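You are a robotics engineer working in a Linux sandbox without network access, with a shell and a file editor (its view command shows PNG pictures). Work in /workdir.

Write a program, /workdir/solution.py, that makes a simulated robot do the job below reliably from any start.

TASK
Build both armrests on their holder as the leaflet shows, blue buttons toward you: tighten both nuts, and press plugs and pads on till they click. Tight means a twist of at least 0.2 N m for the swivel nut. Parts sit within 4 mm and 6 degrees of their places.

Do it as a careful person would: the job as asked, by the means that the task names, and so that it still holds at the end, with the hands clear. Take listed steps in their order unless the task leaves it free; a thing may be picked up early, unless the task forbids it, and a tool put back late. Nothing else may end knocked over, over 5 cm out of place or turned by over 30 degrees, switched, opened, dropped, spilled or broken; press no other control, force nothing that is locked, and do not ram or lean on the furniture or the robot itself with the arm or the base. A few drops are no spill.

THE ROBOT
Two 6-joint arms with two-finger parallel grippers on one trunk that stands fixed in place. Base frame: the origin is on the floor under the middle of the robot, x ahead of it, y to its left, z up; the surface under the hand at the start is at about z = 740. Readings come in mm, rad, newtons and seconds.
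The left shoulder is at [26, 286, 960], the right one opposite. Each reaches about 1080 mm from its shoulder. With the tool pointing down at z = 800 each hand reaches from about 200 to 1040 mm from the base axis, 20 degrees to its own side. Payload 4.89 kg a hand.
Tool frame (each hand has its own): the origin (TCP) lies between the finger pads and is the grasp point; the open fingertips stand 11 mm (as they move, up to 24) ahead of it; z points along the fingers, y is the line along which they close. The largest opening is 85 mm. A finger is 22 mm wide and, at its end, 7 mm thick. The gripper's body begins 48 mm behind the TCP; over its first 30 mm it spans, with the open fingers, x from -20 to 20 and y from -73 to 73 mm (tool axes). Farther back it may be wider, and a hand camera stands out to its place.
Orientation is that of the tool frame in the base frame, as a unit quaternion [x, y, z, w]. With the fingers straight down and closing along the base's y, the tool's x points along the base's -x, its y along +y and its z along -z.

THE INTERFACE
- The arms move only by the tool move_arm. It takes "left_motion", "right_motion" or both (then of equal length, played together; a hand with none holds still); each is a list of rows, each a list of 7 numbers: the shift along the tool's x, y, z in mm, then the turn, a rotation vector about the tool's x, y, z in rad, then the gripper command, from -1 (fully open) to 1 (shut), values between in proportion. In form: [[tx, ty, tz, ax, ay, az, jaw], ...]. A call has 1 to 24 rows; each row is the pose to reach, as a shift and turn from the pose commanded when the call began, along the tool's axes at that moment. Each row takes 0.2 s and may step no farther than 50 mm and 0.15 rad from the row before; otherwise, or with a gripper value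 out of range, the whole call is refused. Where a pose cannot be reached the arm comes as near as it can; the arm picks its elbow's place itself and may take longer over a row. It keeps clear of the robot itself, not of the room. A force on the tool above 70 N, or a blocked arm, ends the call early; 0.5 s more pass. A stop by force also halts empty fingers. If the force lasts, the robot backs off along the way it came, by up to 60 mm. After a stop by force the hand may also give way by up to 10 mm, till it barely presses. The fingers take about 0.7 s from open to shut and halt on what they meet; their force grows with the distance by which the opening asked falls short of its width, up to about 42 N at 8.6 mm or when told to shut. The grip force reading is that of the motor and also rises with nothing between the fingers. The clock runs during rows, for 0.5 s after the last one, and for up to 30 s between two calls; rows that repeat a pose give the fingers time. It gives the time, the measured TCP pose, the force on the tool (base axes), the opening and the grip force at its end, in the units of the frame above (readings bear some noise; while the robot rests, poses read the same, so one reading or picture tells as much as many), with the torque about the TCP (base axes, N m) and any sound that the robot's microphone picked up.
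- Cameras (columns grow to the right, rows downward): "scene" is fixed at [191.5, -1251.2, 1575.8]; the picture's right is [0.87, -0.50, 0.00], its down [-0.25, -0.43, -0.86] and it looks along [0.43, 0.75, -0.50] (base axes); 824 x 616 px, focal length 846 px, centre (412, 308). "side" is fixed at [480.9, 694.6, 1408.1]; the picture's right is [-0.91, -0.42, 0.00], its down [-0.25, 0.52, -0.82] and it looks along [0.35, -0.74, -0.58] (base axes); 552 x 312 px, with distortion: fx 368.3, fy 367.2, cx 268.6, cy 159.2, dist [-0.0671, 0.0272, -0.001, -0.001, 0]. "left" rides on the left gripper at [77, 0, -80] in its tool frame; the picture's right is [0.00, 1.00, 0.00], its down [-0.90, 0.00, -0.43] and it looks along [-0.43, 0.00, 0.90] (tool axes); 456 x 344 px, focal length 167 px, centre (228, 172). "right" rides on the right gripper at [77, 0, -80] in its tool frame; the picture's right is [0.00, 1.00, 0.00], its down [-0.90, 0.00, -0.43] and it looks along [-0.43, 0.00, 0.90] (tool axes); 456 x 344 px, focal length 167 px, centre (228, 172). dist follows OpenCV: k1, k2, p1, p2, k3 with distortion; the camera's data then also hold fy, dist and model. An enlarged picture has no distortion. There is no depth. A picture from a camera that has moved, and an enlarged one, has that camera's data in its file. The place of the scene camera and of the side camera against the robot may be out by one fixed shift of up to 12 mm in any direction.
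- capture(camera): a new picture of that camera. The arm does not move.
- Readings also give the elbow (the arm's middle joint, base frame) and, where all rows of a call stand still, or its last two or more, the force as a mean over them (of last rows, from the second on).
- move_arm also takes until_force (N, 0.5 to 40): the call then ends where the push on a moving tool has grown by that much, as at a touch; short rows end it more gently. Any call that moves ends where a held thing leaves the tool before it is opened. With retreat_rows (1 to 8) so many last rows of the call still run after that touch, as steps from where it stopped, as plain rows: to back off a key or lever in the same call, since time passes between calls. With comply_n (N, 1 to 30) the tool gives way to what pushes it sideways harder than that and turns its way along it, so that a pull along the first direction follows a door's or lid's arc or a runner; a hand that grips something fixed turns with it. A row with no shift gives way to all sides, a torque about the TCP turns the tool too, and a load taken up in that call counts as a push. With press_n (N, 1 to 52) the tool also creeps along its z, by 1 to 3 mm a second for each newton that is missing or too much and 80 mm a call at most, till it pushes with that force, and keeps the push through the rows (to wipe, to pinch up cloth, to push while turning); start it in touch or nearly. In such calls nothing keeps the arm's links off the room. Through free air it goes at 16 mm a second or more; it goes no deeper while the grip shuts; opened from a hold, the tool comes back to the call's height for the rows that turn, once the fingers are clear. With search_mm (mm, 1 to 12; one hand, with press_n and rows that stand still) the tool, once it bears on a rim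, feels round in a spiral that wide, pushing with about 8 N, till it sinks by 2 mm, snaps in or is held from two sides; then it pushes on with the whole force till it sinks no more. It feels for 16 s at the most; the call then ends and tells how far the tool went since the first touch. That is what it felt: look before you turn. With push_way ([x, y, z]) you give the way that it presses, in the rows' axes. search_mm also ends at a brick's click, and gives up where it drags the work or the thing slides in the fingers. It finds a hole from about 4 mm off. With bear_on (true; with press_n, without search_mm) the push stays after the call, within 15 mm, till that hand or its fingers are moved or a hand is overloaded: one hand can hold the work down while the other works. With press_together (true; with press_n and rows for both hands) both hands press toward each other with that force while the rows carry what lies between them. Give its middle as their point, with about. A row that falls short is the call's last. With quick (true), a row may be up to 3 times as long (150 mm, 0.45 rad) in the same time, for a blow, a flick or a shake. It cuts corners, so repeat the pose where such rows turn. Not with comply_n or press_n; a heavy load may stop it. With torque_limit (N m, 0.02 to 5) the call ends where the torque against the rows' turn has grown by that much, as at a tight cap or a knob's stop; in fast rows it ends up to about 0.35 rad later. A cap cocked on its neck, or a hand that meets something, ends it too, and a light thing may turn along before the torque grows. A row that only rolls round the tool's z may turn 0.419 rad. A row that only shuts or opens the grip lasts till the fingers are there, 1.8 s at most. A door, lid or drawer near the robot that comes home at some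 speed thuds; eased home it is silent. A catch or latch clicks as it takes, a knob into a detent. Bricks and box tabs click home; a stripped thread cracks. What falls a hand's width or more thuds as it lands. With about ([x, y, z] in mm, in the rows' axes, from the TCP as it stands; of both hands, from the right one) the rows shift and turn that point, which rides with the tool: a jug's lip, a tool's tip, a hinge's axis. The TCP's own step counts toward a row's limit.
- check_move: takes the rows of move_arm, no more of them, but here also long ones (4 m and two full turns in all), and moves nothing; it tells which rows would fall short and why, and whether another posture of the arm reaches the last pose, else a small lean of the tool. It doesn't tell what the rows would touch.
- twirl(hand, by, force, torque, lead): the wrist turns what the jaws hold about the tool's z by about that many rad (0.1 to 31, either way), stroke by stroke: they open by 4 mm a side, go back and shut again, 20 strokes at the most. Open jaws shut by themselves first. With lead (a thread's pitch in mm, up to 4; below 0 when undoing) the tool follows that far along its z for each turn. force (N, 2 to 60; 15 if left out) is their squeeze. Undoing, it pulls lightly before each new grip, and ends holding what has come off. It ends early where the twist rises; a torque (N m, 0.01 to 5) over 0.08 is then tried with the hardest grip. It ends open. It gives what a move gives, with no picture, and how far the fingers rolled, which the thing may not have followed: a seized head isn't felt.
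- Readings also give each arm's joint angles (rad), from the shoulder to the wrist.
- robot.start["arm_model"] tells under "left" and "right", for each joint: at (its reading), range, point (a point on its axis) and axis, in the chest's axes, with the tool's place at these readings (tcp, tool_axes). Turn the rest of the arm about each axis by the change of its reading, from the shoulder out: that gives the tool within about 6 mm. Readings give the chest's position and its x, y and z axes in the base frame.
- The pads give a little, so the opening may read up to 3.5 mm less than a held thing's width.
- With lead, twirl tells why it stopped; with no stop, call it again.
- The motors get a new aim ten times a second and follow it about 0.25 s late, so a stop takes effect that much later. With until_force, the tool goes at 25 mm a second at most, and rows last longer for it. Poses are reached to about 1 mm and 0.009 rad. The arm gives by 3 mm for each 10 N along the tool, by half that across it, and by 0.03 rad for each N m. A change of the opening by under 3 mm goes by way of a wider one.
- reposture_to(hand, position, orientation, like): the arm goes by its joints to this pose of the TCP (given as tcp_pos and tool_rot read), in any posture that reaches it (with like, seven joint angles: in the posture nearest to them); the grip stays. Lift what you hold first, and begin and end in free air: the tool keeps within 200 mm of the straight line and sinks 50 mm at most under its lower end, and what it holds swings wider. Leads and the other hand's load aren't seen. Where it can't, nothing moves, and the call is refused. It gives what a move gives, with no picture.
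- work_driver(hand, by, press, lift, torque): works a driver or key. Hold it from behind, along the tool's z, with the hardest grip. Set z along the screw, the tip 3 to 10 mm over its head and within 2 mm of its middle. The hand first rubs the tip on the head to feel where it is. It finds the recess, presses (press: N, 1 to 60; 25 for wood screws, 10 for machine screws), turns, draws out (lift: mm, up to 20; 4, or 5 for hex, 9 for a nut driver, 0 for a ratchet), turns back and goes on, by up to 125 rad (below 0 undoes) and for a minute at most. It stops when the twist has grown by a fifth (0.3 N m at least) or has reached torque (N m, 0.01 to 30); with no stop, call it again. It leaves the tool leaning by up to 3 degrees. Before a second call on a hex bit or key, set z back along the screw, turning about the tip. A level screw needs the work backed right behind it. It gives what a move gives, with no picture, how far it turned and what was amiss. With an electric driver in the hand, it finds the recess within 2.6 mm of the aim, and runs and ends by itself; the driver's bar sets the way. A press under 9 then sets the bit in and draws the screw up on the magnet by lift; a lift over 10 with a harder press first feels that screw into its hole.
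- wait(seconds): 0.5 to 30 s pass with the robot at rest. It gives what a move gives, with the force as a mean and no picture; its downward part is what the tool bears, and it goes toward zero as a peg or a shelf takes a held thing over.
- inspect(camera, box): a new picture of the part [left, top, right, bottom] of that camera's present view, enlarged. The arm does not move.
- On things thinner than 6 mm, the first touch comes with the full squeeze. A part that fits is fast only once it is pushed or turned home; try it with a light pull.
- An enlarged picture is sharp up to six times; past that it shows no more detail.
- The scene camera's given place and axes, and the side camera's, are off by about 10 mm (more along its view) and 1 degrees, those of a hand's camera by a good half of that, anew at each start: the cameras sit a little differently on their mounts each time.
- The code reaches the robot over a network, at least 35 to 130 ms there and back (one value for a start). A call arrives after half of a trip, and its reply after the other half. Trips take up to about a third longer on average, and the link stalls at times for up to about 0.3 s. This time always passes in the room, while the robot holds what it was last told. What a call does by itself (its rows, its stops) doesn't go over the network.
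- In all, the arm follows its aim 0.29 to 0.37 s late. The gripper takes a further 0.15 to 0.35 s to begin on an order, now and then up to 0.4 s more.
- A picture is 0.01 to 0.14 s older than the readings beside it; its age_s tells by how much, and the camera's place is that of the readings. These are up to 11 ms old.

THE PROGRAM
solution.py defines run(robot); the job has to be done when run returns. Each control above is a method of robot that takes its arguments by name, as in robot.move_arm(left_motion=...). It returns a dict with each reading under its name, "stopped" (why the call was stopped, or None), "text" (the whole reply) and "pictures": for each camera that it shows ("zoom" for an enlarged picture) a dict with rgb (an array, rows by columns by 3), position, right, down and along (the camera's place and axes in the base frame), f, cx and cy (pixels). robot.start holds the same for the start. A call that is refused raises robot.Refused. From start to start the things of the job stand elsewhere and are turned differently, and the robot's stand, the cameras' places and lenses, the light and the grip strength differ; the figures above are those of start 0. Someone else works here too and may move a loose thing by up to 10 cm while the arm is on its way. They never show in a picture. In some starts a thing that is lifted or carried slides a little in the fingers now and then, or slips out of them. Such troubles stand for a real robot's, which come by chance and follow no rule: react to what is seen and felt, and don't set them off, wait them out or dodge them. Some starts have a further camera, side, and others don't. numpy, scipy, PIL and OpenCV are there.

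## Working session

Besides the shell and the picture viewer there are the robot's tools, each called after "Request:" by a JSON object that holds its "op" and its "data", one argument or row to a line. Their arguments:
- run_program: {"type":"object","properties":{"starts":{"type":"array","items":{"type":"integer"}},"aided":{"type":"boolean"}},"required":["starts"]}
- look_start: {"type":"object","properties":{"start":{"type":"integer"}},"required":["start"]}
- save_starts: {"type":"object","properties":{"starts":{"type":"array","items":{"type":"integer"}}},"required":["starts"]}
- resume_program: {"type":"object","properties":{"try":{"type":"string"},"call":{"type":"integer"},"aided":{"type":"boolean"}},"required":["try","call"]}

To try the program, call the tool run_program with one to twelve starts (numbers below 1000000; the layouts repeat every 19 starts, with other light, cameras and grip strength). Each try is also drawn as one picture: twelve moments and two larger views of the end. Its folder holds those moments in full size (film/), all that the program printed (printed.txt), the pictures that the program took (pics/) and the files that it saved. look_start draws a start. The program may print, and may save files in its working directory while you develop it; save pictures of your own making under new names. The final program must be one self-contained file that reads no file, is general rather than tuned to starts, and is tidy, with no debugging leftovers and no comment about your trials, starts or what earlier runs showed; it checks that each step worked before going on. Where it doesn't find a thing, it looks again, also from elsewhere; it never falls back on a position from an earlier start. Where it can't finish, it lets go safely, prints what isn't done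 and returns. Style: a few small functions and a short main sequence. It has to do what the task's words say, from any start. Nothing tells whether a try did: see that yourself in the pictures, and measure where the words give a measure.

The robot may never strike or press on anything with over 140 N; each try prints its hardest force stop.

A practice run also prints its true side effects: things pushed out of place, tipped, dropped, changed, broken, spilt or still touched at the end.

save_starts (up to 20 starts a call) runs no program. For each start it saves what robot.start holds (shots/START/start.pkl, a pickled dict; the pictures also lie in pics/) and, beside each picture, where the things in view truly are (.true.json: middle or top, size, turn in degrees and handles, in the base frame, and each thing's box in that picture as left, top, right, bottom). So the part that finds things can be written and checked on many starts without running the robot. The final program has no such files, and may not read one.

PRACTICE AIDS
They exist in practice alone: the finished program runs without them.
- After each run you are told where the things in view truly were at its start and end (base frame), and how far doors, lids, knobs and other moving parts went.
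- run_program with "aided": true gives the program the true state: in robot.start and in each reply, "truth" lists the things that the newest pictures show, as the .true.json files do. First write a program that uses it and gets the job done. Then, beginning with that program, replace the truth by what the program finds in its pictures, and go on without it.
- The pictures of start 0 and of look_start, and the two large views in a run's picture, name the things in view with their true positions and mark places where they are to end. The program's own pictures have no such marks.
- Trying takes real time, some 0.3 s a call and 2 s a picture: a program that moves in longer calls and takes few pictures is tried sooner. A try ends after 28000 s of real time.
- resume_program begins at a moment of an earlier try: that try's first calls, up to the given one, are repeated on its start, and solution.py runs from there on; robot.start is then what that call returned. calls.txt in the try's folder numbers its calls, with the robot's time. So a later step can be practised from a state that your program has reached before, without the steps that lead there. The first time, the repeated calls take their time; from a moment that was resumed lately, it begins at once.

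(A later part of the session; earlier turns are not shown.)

View /workdir/pics/a.png

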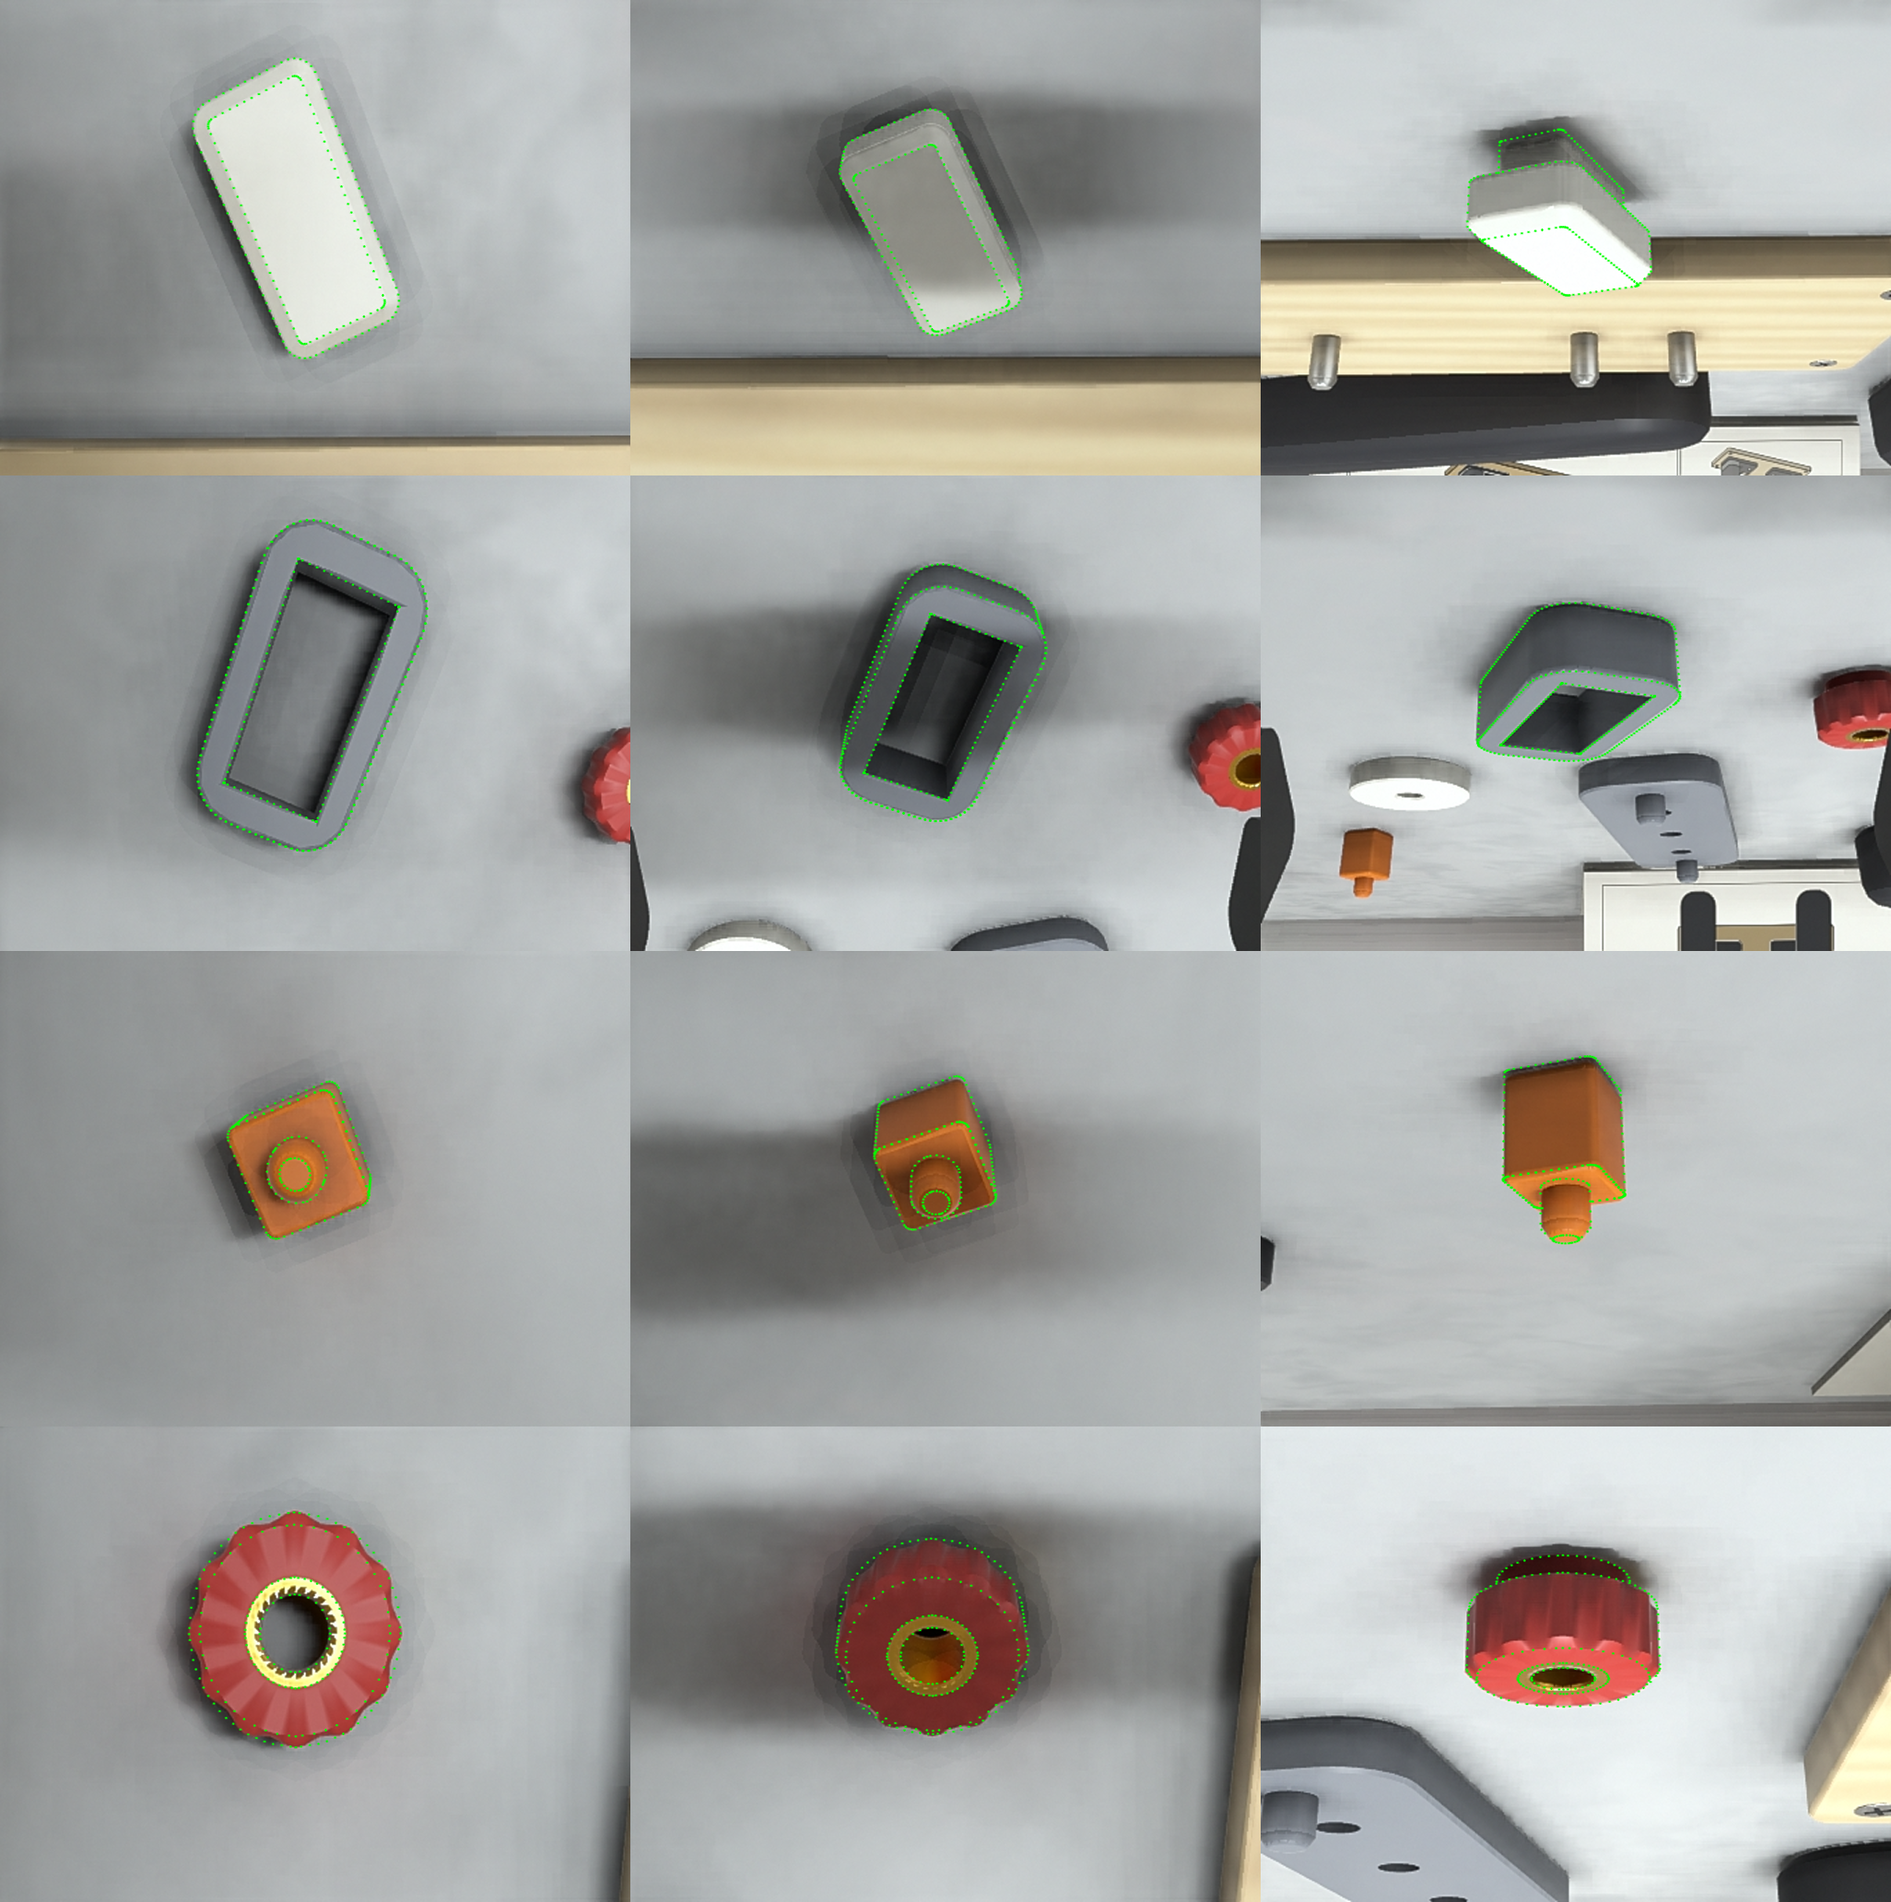

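View /workdir/pics/c.png

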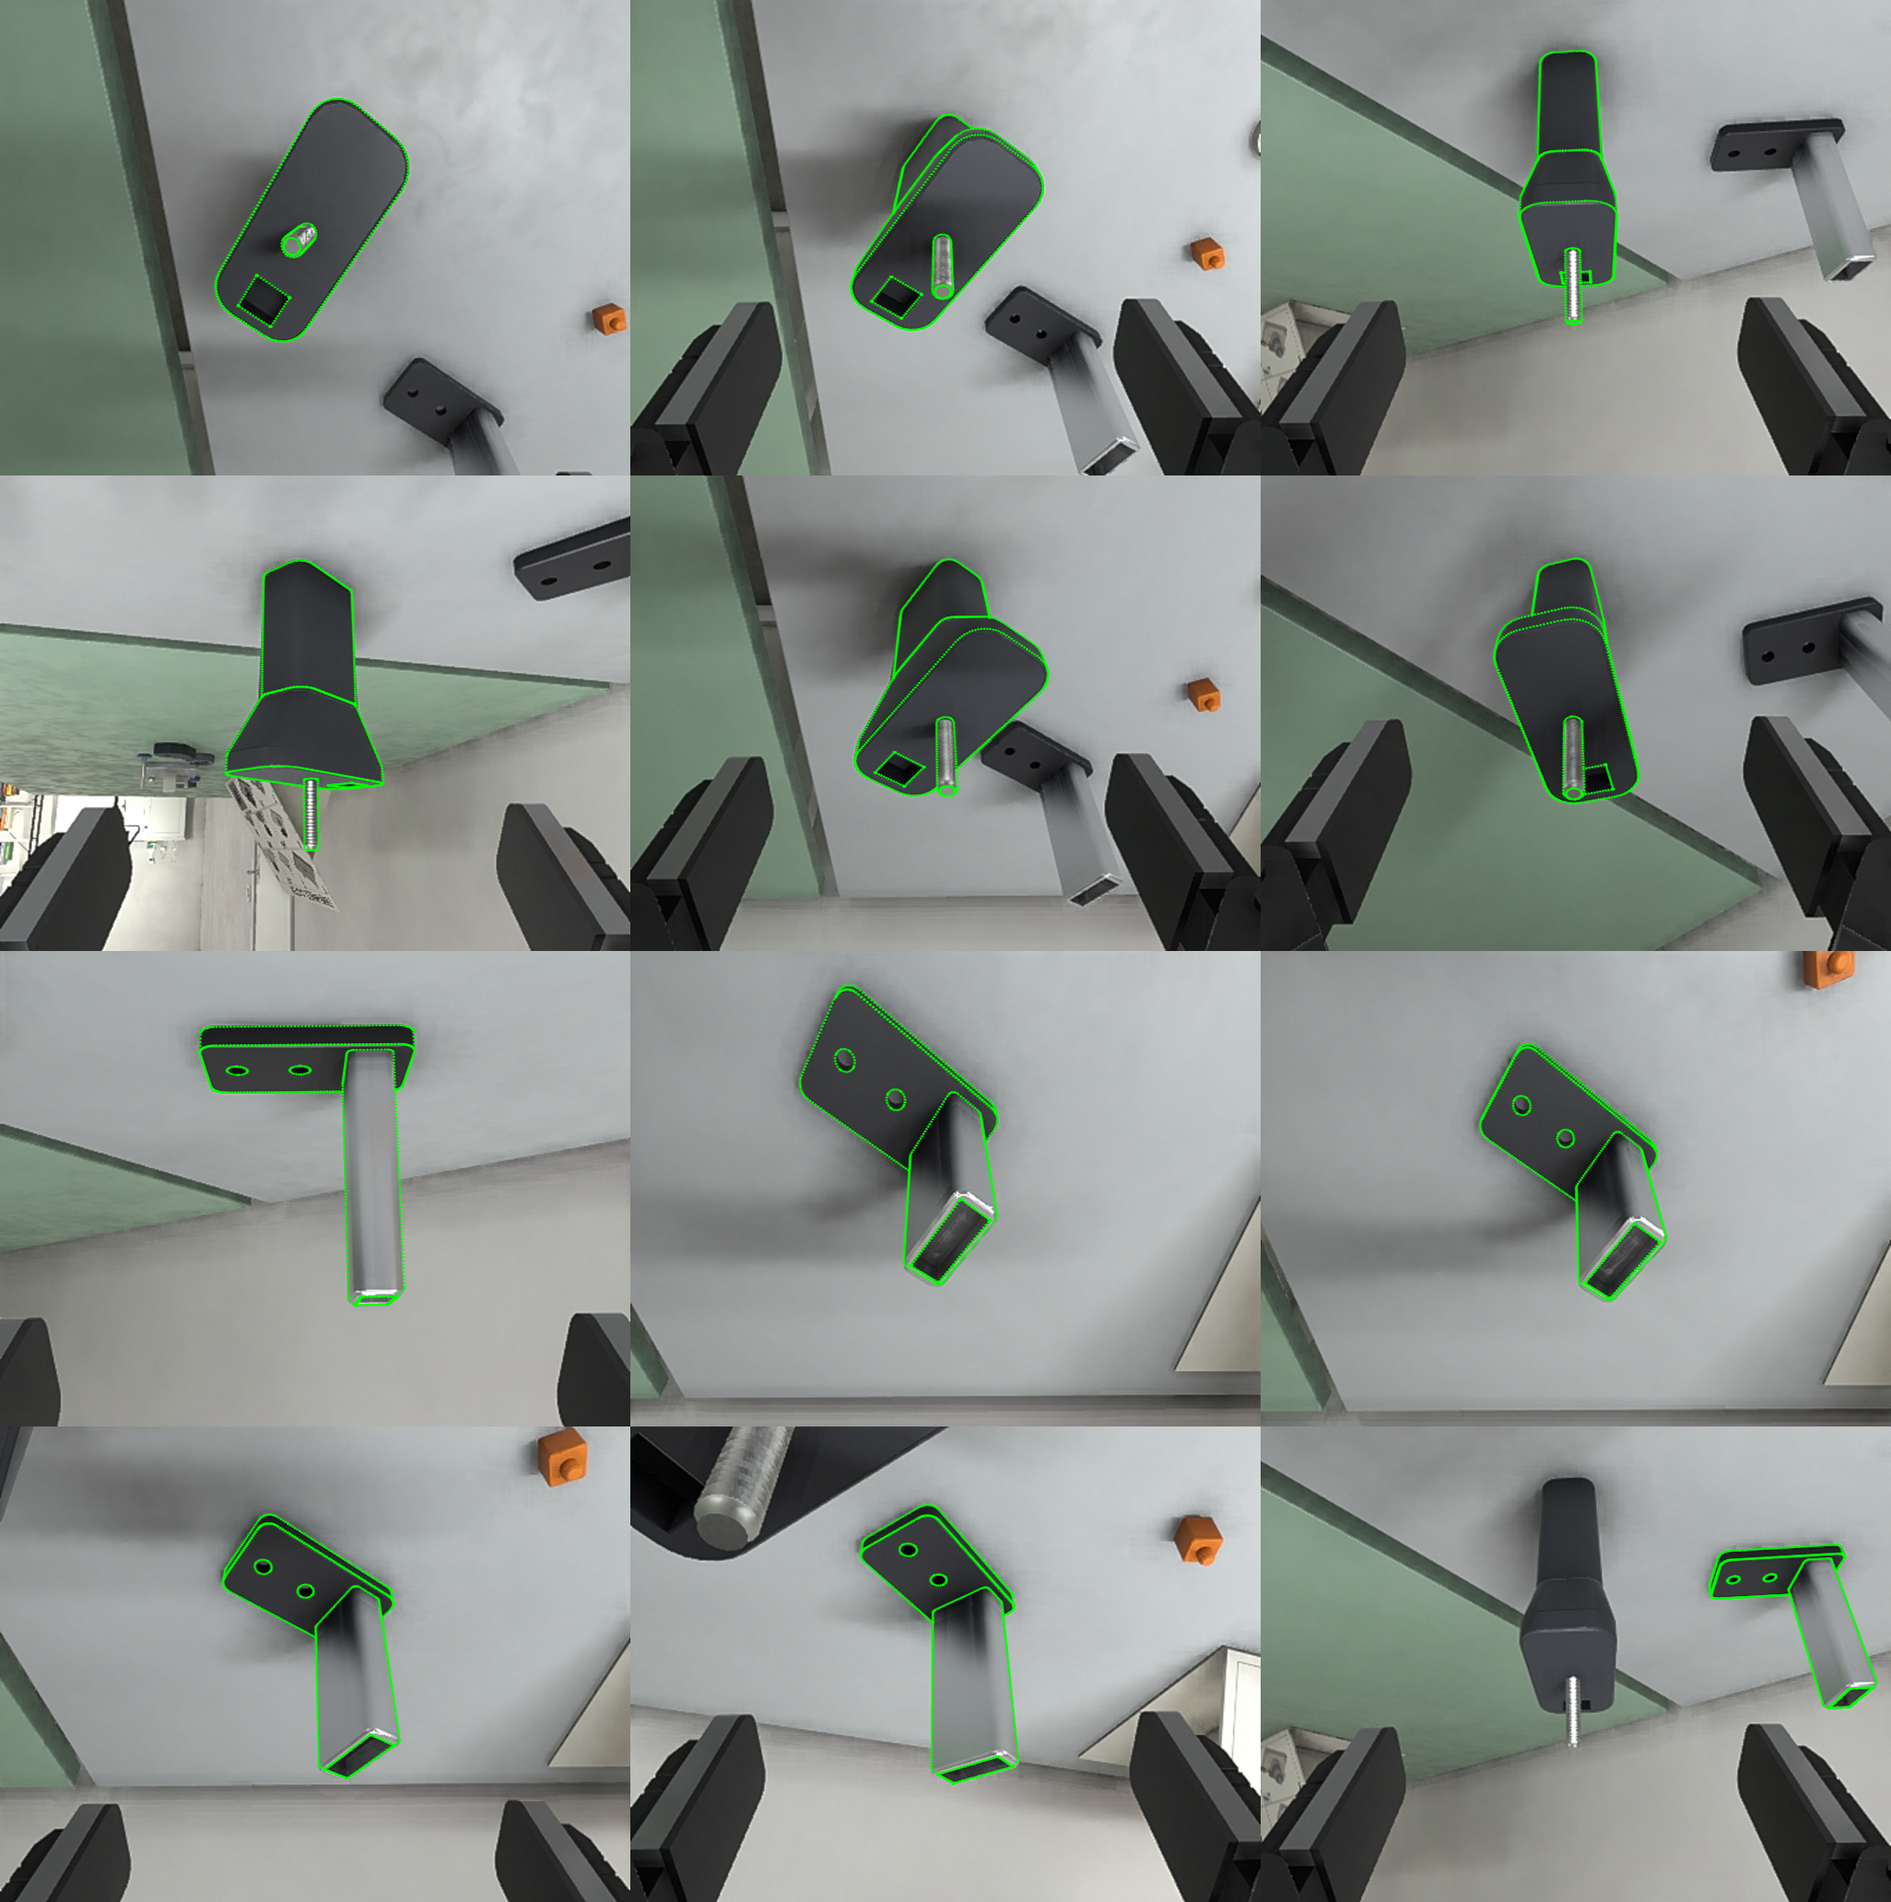

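```bash
cd /workdir; ls; ls dev runs shots; cat dev/base0.py; cat dev/vis.py
```

```text
dev
pics
runs
shots
solution.py
start0
dev:
ba0.py
base0.py
cal0.py
cal1.py
cam.py
fix0r.npy
lay.py
m0r.npy
m1r.npy
o1.py
o2.py
orth0.py
shapefit.py
sheet.py
vis.py

runs:
002_start0
003_start0
005_start0
006_start0

shots:
0
1
10
11
12
13
14
15
16
17
18
19
2
20
3
30
38
4
5
6
7
8
9
import time, pickle
import numpy as np
from scipy.spatial.transform import Rotation as Rot
class Arm:
    def __init__(s, robot, hand):
        s.robot, s.hand = robot, hand
        s.take(robot.start); s.jaw=-1
    def take(s, r):
        s.r=r
        s.p=np.array(r[s.hand+'_tcp_pos']); s.R=Rot.from_quat(r[s.hand+'_tool_rot']).as_matrix()
        return r
    def rows(s,p,R,jaw,step=45):
        d=s.R.T@(np.array(p)-s.p); w=Rot.from_matrix(s.R.T@R).as_rotvec()
        n=int(max(1,np.ceil(np.linalg.norm(d)/step),np.ceil(np.linalg.norm(w)/0.14)))
        return [[*(d*k/n),*(w*k/n),jaw] for k in range(1,n+1)]
    def go(s,p,R=None,jaw=None,step=45,**kw):
        if R is None: R=s.R
        if jaw is not None: s.jaw=jaw
        while True:
            rows=s.rows(p,R,s.jaw,step)
            r=s.take(s.robot.move_arm(**{s.hand+'_motion':[[float(v) for v in x] for x in rows[:24]]},**kw))
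            if len(rows)<=24 or r['stopped']: return r
def down(yaw,tilt=0):
    return (Rot.from_euler('z',yaw,degrees=True)*Rot.from_euler('y',180-tilt,degrees=True)).as_matrix()
CAM=np.array([77.,0,-80])
def project(pic,P):
    d=np.asarray(P,float)-pic['position']
    z=d@pic['along']
    return np.stack([pic['cx']+pic['f']*(d@pic['right'])/z,pic['cy']+pic['f']*(d@pic['down'])/z],-1)
def campic(a):
    s,c=0.4312,0.9022
    return dict(position=a.p+a.R@CAM,right=a.R@[0,1,0],down=a.R@[-c,0,-s],along=a.R@[-s,0,c],f=167.1,cx=228,cy=172)
def zoom(a,P,k):
    u,v=project(campic(a),P); w,h=228/k,172/k
    u=np.clip(u,w,456-w); v=np.clip(v,h,344-h)
    return a.robot.inspect(camera=a.hand,box=[float(u-w),float(v-h),float(u+w),float(v+h)])['pictures']['zoom']
def view(a,P,dist,yaw,tilt,off,k):
    """off: angle between tool z and the sight line"""
    R=down(yaw,tilt); o=np.radians(off)
    cam=np.array(P)-dist*(R@[-np.sin(o),0,np.cos(o)])
    p=cam-R@CAM
    a.go(p,R)
    return zoom(a,P,k)
import numpy as np, cv2
from scipy.spatial.transform import Rotation
from scipy.optimize import least_squares
np.set_printoptions(precision=2,suppress=True,linewidth=170)

def pose(x=0., y=0., z=0., yaw=0., pitch=0., roll=0.):
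    T = np.eye(4)
    T[:3, :3] = Rotation.from_euler("ZYX", [yaw, pitch, roll], degrees=True).as_matrix()
    T[:3, 3] = x, y, z
    return T
def apply(T, P):
    return P @ T[:3, :3].T + T[:3, 3]
def unit(v):
    return v / (np.linalg.norm(v, axis=-1, keepdims=True) + 1e-9)
inv=np.linalg.inv

def ring(z, length, width=None, radius=None, x=0., y=0.):
    """closed rounded rectangle, 28 corners"""
    width = width or length
    radius = width / 2 if radius is None else radius
    a = np.radians(np.repeat([0, 90, 180, 270], 7) + np.tile(np.linspace(0.5, 89.5, 7), 4))
    c, s = np.cos(a), np.sin(a)
    return np.c_[x + np.sign(c) * (length / 2 - radius) + radius * c,
                 y + np.sign(s) * (width / 2 - radius) + radius * s, np.full(28, z)]

def block(z0, z1, length, width=None, radius=None, x=0., y=0., bevel=0.):
    width = width or length
    radius = width / 2 if radius is None else radius
    rings = [ring(z, length, width, radius, x, y) for z in (z0, z1 - bevel)]
    if bevel:
        rings.append(ring(z1, length - 2 * bevel, width - 2 * bevel, max(radius - bevel, 0.3), x, y))
    return rings

class Shape:
    def __init__(self, solids, marks=(), counts=None):
        edges, self.faces = [], []
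        for k, rings in enumerate(solids):
            V = np.array(rings)
            W, cap = np.roll(V, -1, 1), np.tile([0, 0, 1.], (1, 28, 1))
            side = unit(np.cross(W[:-1] - V[:-1] + W[1:] - V[1:], V[1:] - V[:-1]))
            N = np.concatenate([-cap, side, cap])
            crease = np.zeros((len(V), 28, 1))
            crease[-1] = 1
            edges.append(np.dstack([V, W, N[:-1], N[1:], crease, np.full_like(crease, k)]))
            edges.append(np.dstack([V[:-1], V[1:], side, np.roll(side, 1, 1), 0 * crease[1:], np.full_like(crease[1:], k)]))
            D = (N * np.concatenate([V[:1], V[:-1], V[-1:]])).sum(-1)
            self.faces.append((N.reshape(-1, 3)[27:-27], D.ravel()[27:-27]))
        for m in marks:
            edges.append(np.c_[m, np.roll(m, -1, 0), np.tile([0, 0, 1, 0, 0, 1, 2, -1], (28, 1))])
        E = np.concatenate([e.reshape(-1, 14) for e in edges])
        length = np.linalg.norm(E[:, 3:6] - E[:, :3], axis=1)
        self.counts = n = np.ceil(length / 1.5).astype(int).clip(1) if counts is None else counts
        at = np.concatenate([(np.arange(k) + 0.5) / k for k in n])[:, None]
        E = np.repeat(E, n, 0)
        self.P, self.tangent = E[:, :3] * (1 - at) + E[:, 3:6] * at, unit(E[:, 3:6] - E[:, :3])
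        self.N1, self.N2, self.crease, self.owner = E[:, 6:9], E[:, 9:12], E[:, 12], E[:, 13]
        self.weight = np.repeat(length / n, n) * np.maximum(self.crease, 1)

    def visible(self, eye):
        sight = eye - self.P
        f1, f2 = (sight * self.N1).sum(1) > 0, (sight * self.N2).sum(1) > 0
        i = np.flatnonzero((f1 != f2) | (f2 & (self.crease > 0)))
        for k, (N, D) in enumerate(self.faces):
            rate = sight[i] @ N.T + 1e-9
            t = (D - 0.3 - self.P[i] @ N.T) / rate
            hidden = np.where(rate < 0, t, 0).max(1).clip(0) < np.where(rate > 0, t, 1).min(1)
            i = i[~hidden | (self.owner[i] == k)]
        return i

class View:
    def __init__(self, pic, mount=np.eye(4)):
        self.given = np.eye(4)
        self.given[:3, :3] = Rotation.from_matrix(np.array([pic["right"], pic["down"], pic["along"]]).T).as_matrix()
        self.given[:3, 3] = pic["position"]
        self.T = self.given @ mount
        self.f, self.centre, self.rgb = pic["f"], np.array([pic["cx"], pic["cy"]]) - 0.5, pic["rgb"]
        rgb = self.rgb.astype(np.float32)
        grey = rgb.mean(2, keepdims=True)
        g = cv2.GaussianBlur(grey + 2 * (rgb - grey), (0, 0), 0.8)
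        Z = ((cv2.Scharr(g, -1, 1, 0) + 1j * cv2.Scharr(g, -1, 0, 1)) ** 2).mean(-1) / 1024
        Z /= (cv2.GaussianBlur(grey, (0, 0), 8) + 30) ** 2
        Z = Z / (np.abs(Z) + 0.02 ** 2) ** 0.8
        Z = np.dstack([Z.real, Z.imag]).astype(np.float32)
        self.field = 2.5*(Z - cv2.GaussianBlur(Z, (0, 0), 3))
    def project(self, P, T=np.eye(4)):
        q = apply(inv(self.T) @ T, P)
        return self.centre + self.f * q[..., :2] / np.maximum(q[..., 2:], 1)
    def outline(self, shape, T):
        i = shape.visible((inv(T) @ self.T)[:3, 3])
        uv = self.project(shape.P[i], T)
        d = self.project(shape.P[i] + 0.1 * shape.tangent[i], T) - uv
        w = shape.weight[i] * np.linalg.norm(d, axis=1) * 10 / 3
        keep = (uv > 3).all(1) & (uv < np.array(self.rgb.shape[1::-1]) - 4).all(1)
        return i[keep], uv[keep], unit(d[keep]) @ [[0, 1], [-1, 0]], w[keep]
    def strength(self, uv, n, field=None):
        field = self.field if field is None else field
        z = cv2.remap(field, uv.astype(np.float32), None, cv2.INTER_LINEAR)
        return z[..., 0] * (n[:, 0] ** 2 - n[:, 1] ** 2) + z[..., 1] * 2 * n[:, 0] * n[:, 1]
    def match(self, shape, T, reach):
        i, uv, n, w = self.outline(shape, T)
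        if len(i)==0: return i,uv,n,w,w
        s = np.arange(-reach-1, reach + 1.01, 0.2)
        e = self.strength(uv + s[:, None, None] * n, n)
        peak = np.zeros_like(e, bool)
        peak[1:-1] = (e[1:-1] > e[:-2]) & (e[1:-1] >= e[2:])
        v = e * peak * np.exp(-0.5 * (s / reach) ** 2)[:, None]
        return i, uv + s[v.argmax(0), None] * n, n, w, v.max(0).clip(0, 1)

def refine(x, sigma, scene, reaches=(6, 4, 2.5, 1.5, 1.5)):
    """scene(x) -> [(view, shape, T)]"""
    x, sigma = np.array(x, float), np.array(sigma, float)
    free = np.flatnonzero(sigma); x0=x.copy()
    for reach in reaches:
        found = [v.match(shape, T, reach) for v, shape, T in scene(x)]
        def misfit(x):
            return np.concatenate([((v.project(shape.P[i], T) - uv) * n).sum(1) for (v, shape, T), (i, uv, n, _, _) in zip(scene(x), found)])
        length, strength = (np.concatenate([f[k] for f in found]) for k in (3, 4))
        r = misfit(x)
        J = np.array([(misfit(x + d) - r) / 0.01 for d in 0.01 * np.eye(len(x))[free]]).T
        step, prior = np.zeros(len(free)), 1 / sigma[free] ** 2
        for _ in range(5):
            w = length * strength / (1 + ((r + J @ step) / (0.4 * reach)) ** 2)
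            step = -np.linalg.solve(J.T * w @ J + np.diag(prior), J.T @ (w * r) + prior * (x-x0)[free])
        x[free] += step
    return x, length @ strength / (length.sum() + 1e-9)

def draw(view, shape, T, scale=2, colour=(0,255,0), im=None):
    if im is None: im = cv2.resize(view.rgb, None, fx=scale, fy=scale, interpolation=cv2.INTER_CUBIC)
    P, uv, n, w = view.outline(shape, T)
    for u in (uv + 0.5) * scale - 0.5:
        cv2.circle(im, (int(u[0] * 16), int(u[1] * 16)), 10, colour, -1, cv2.LINE_AA, 4)
    return im
```

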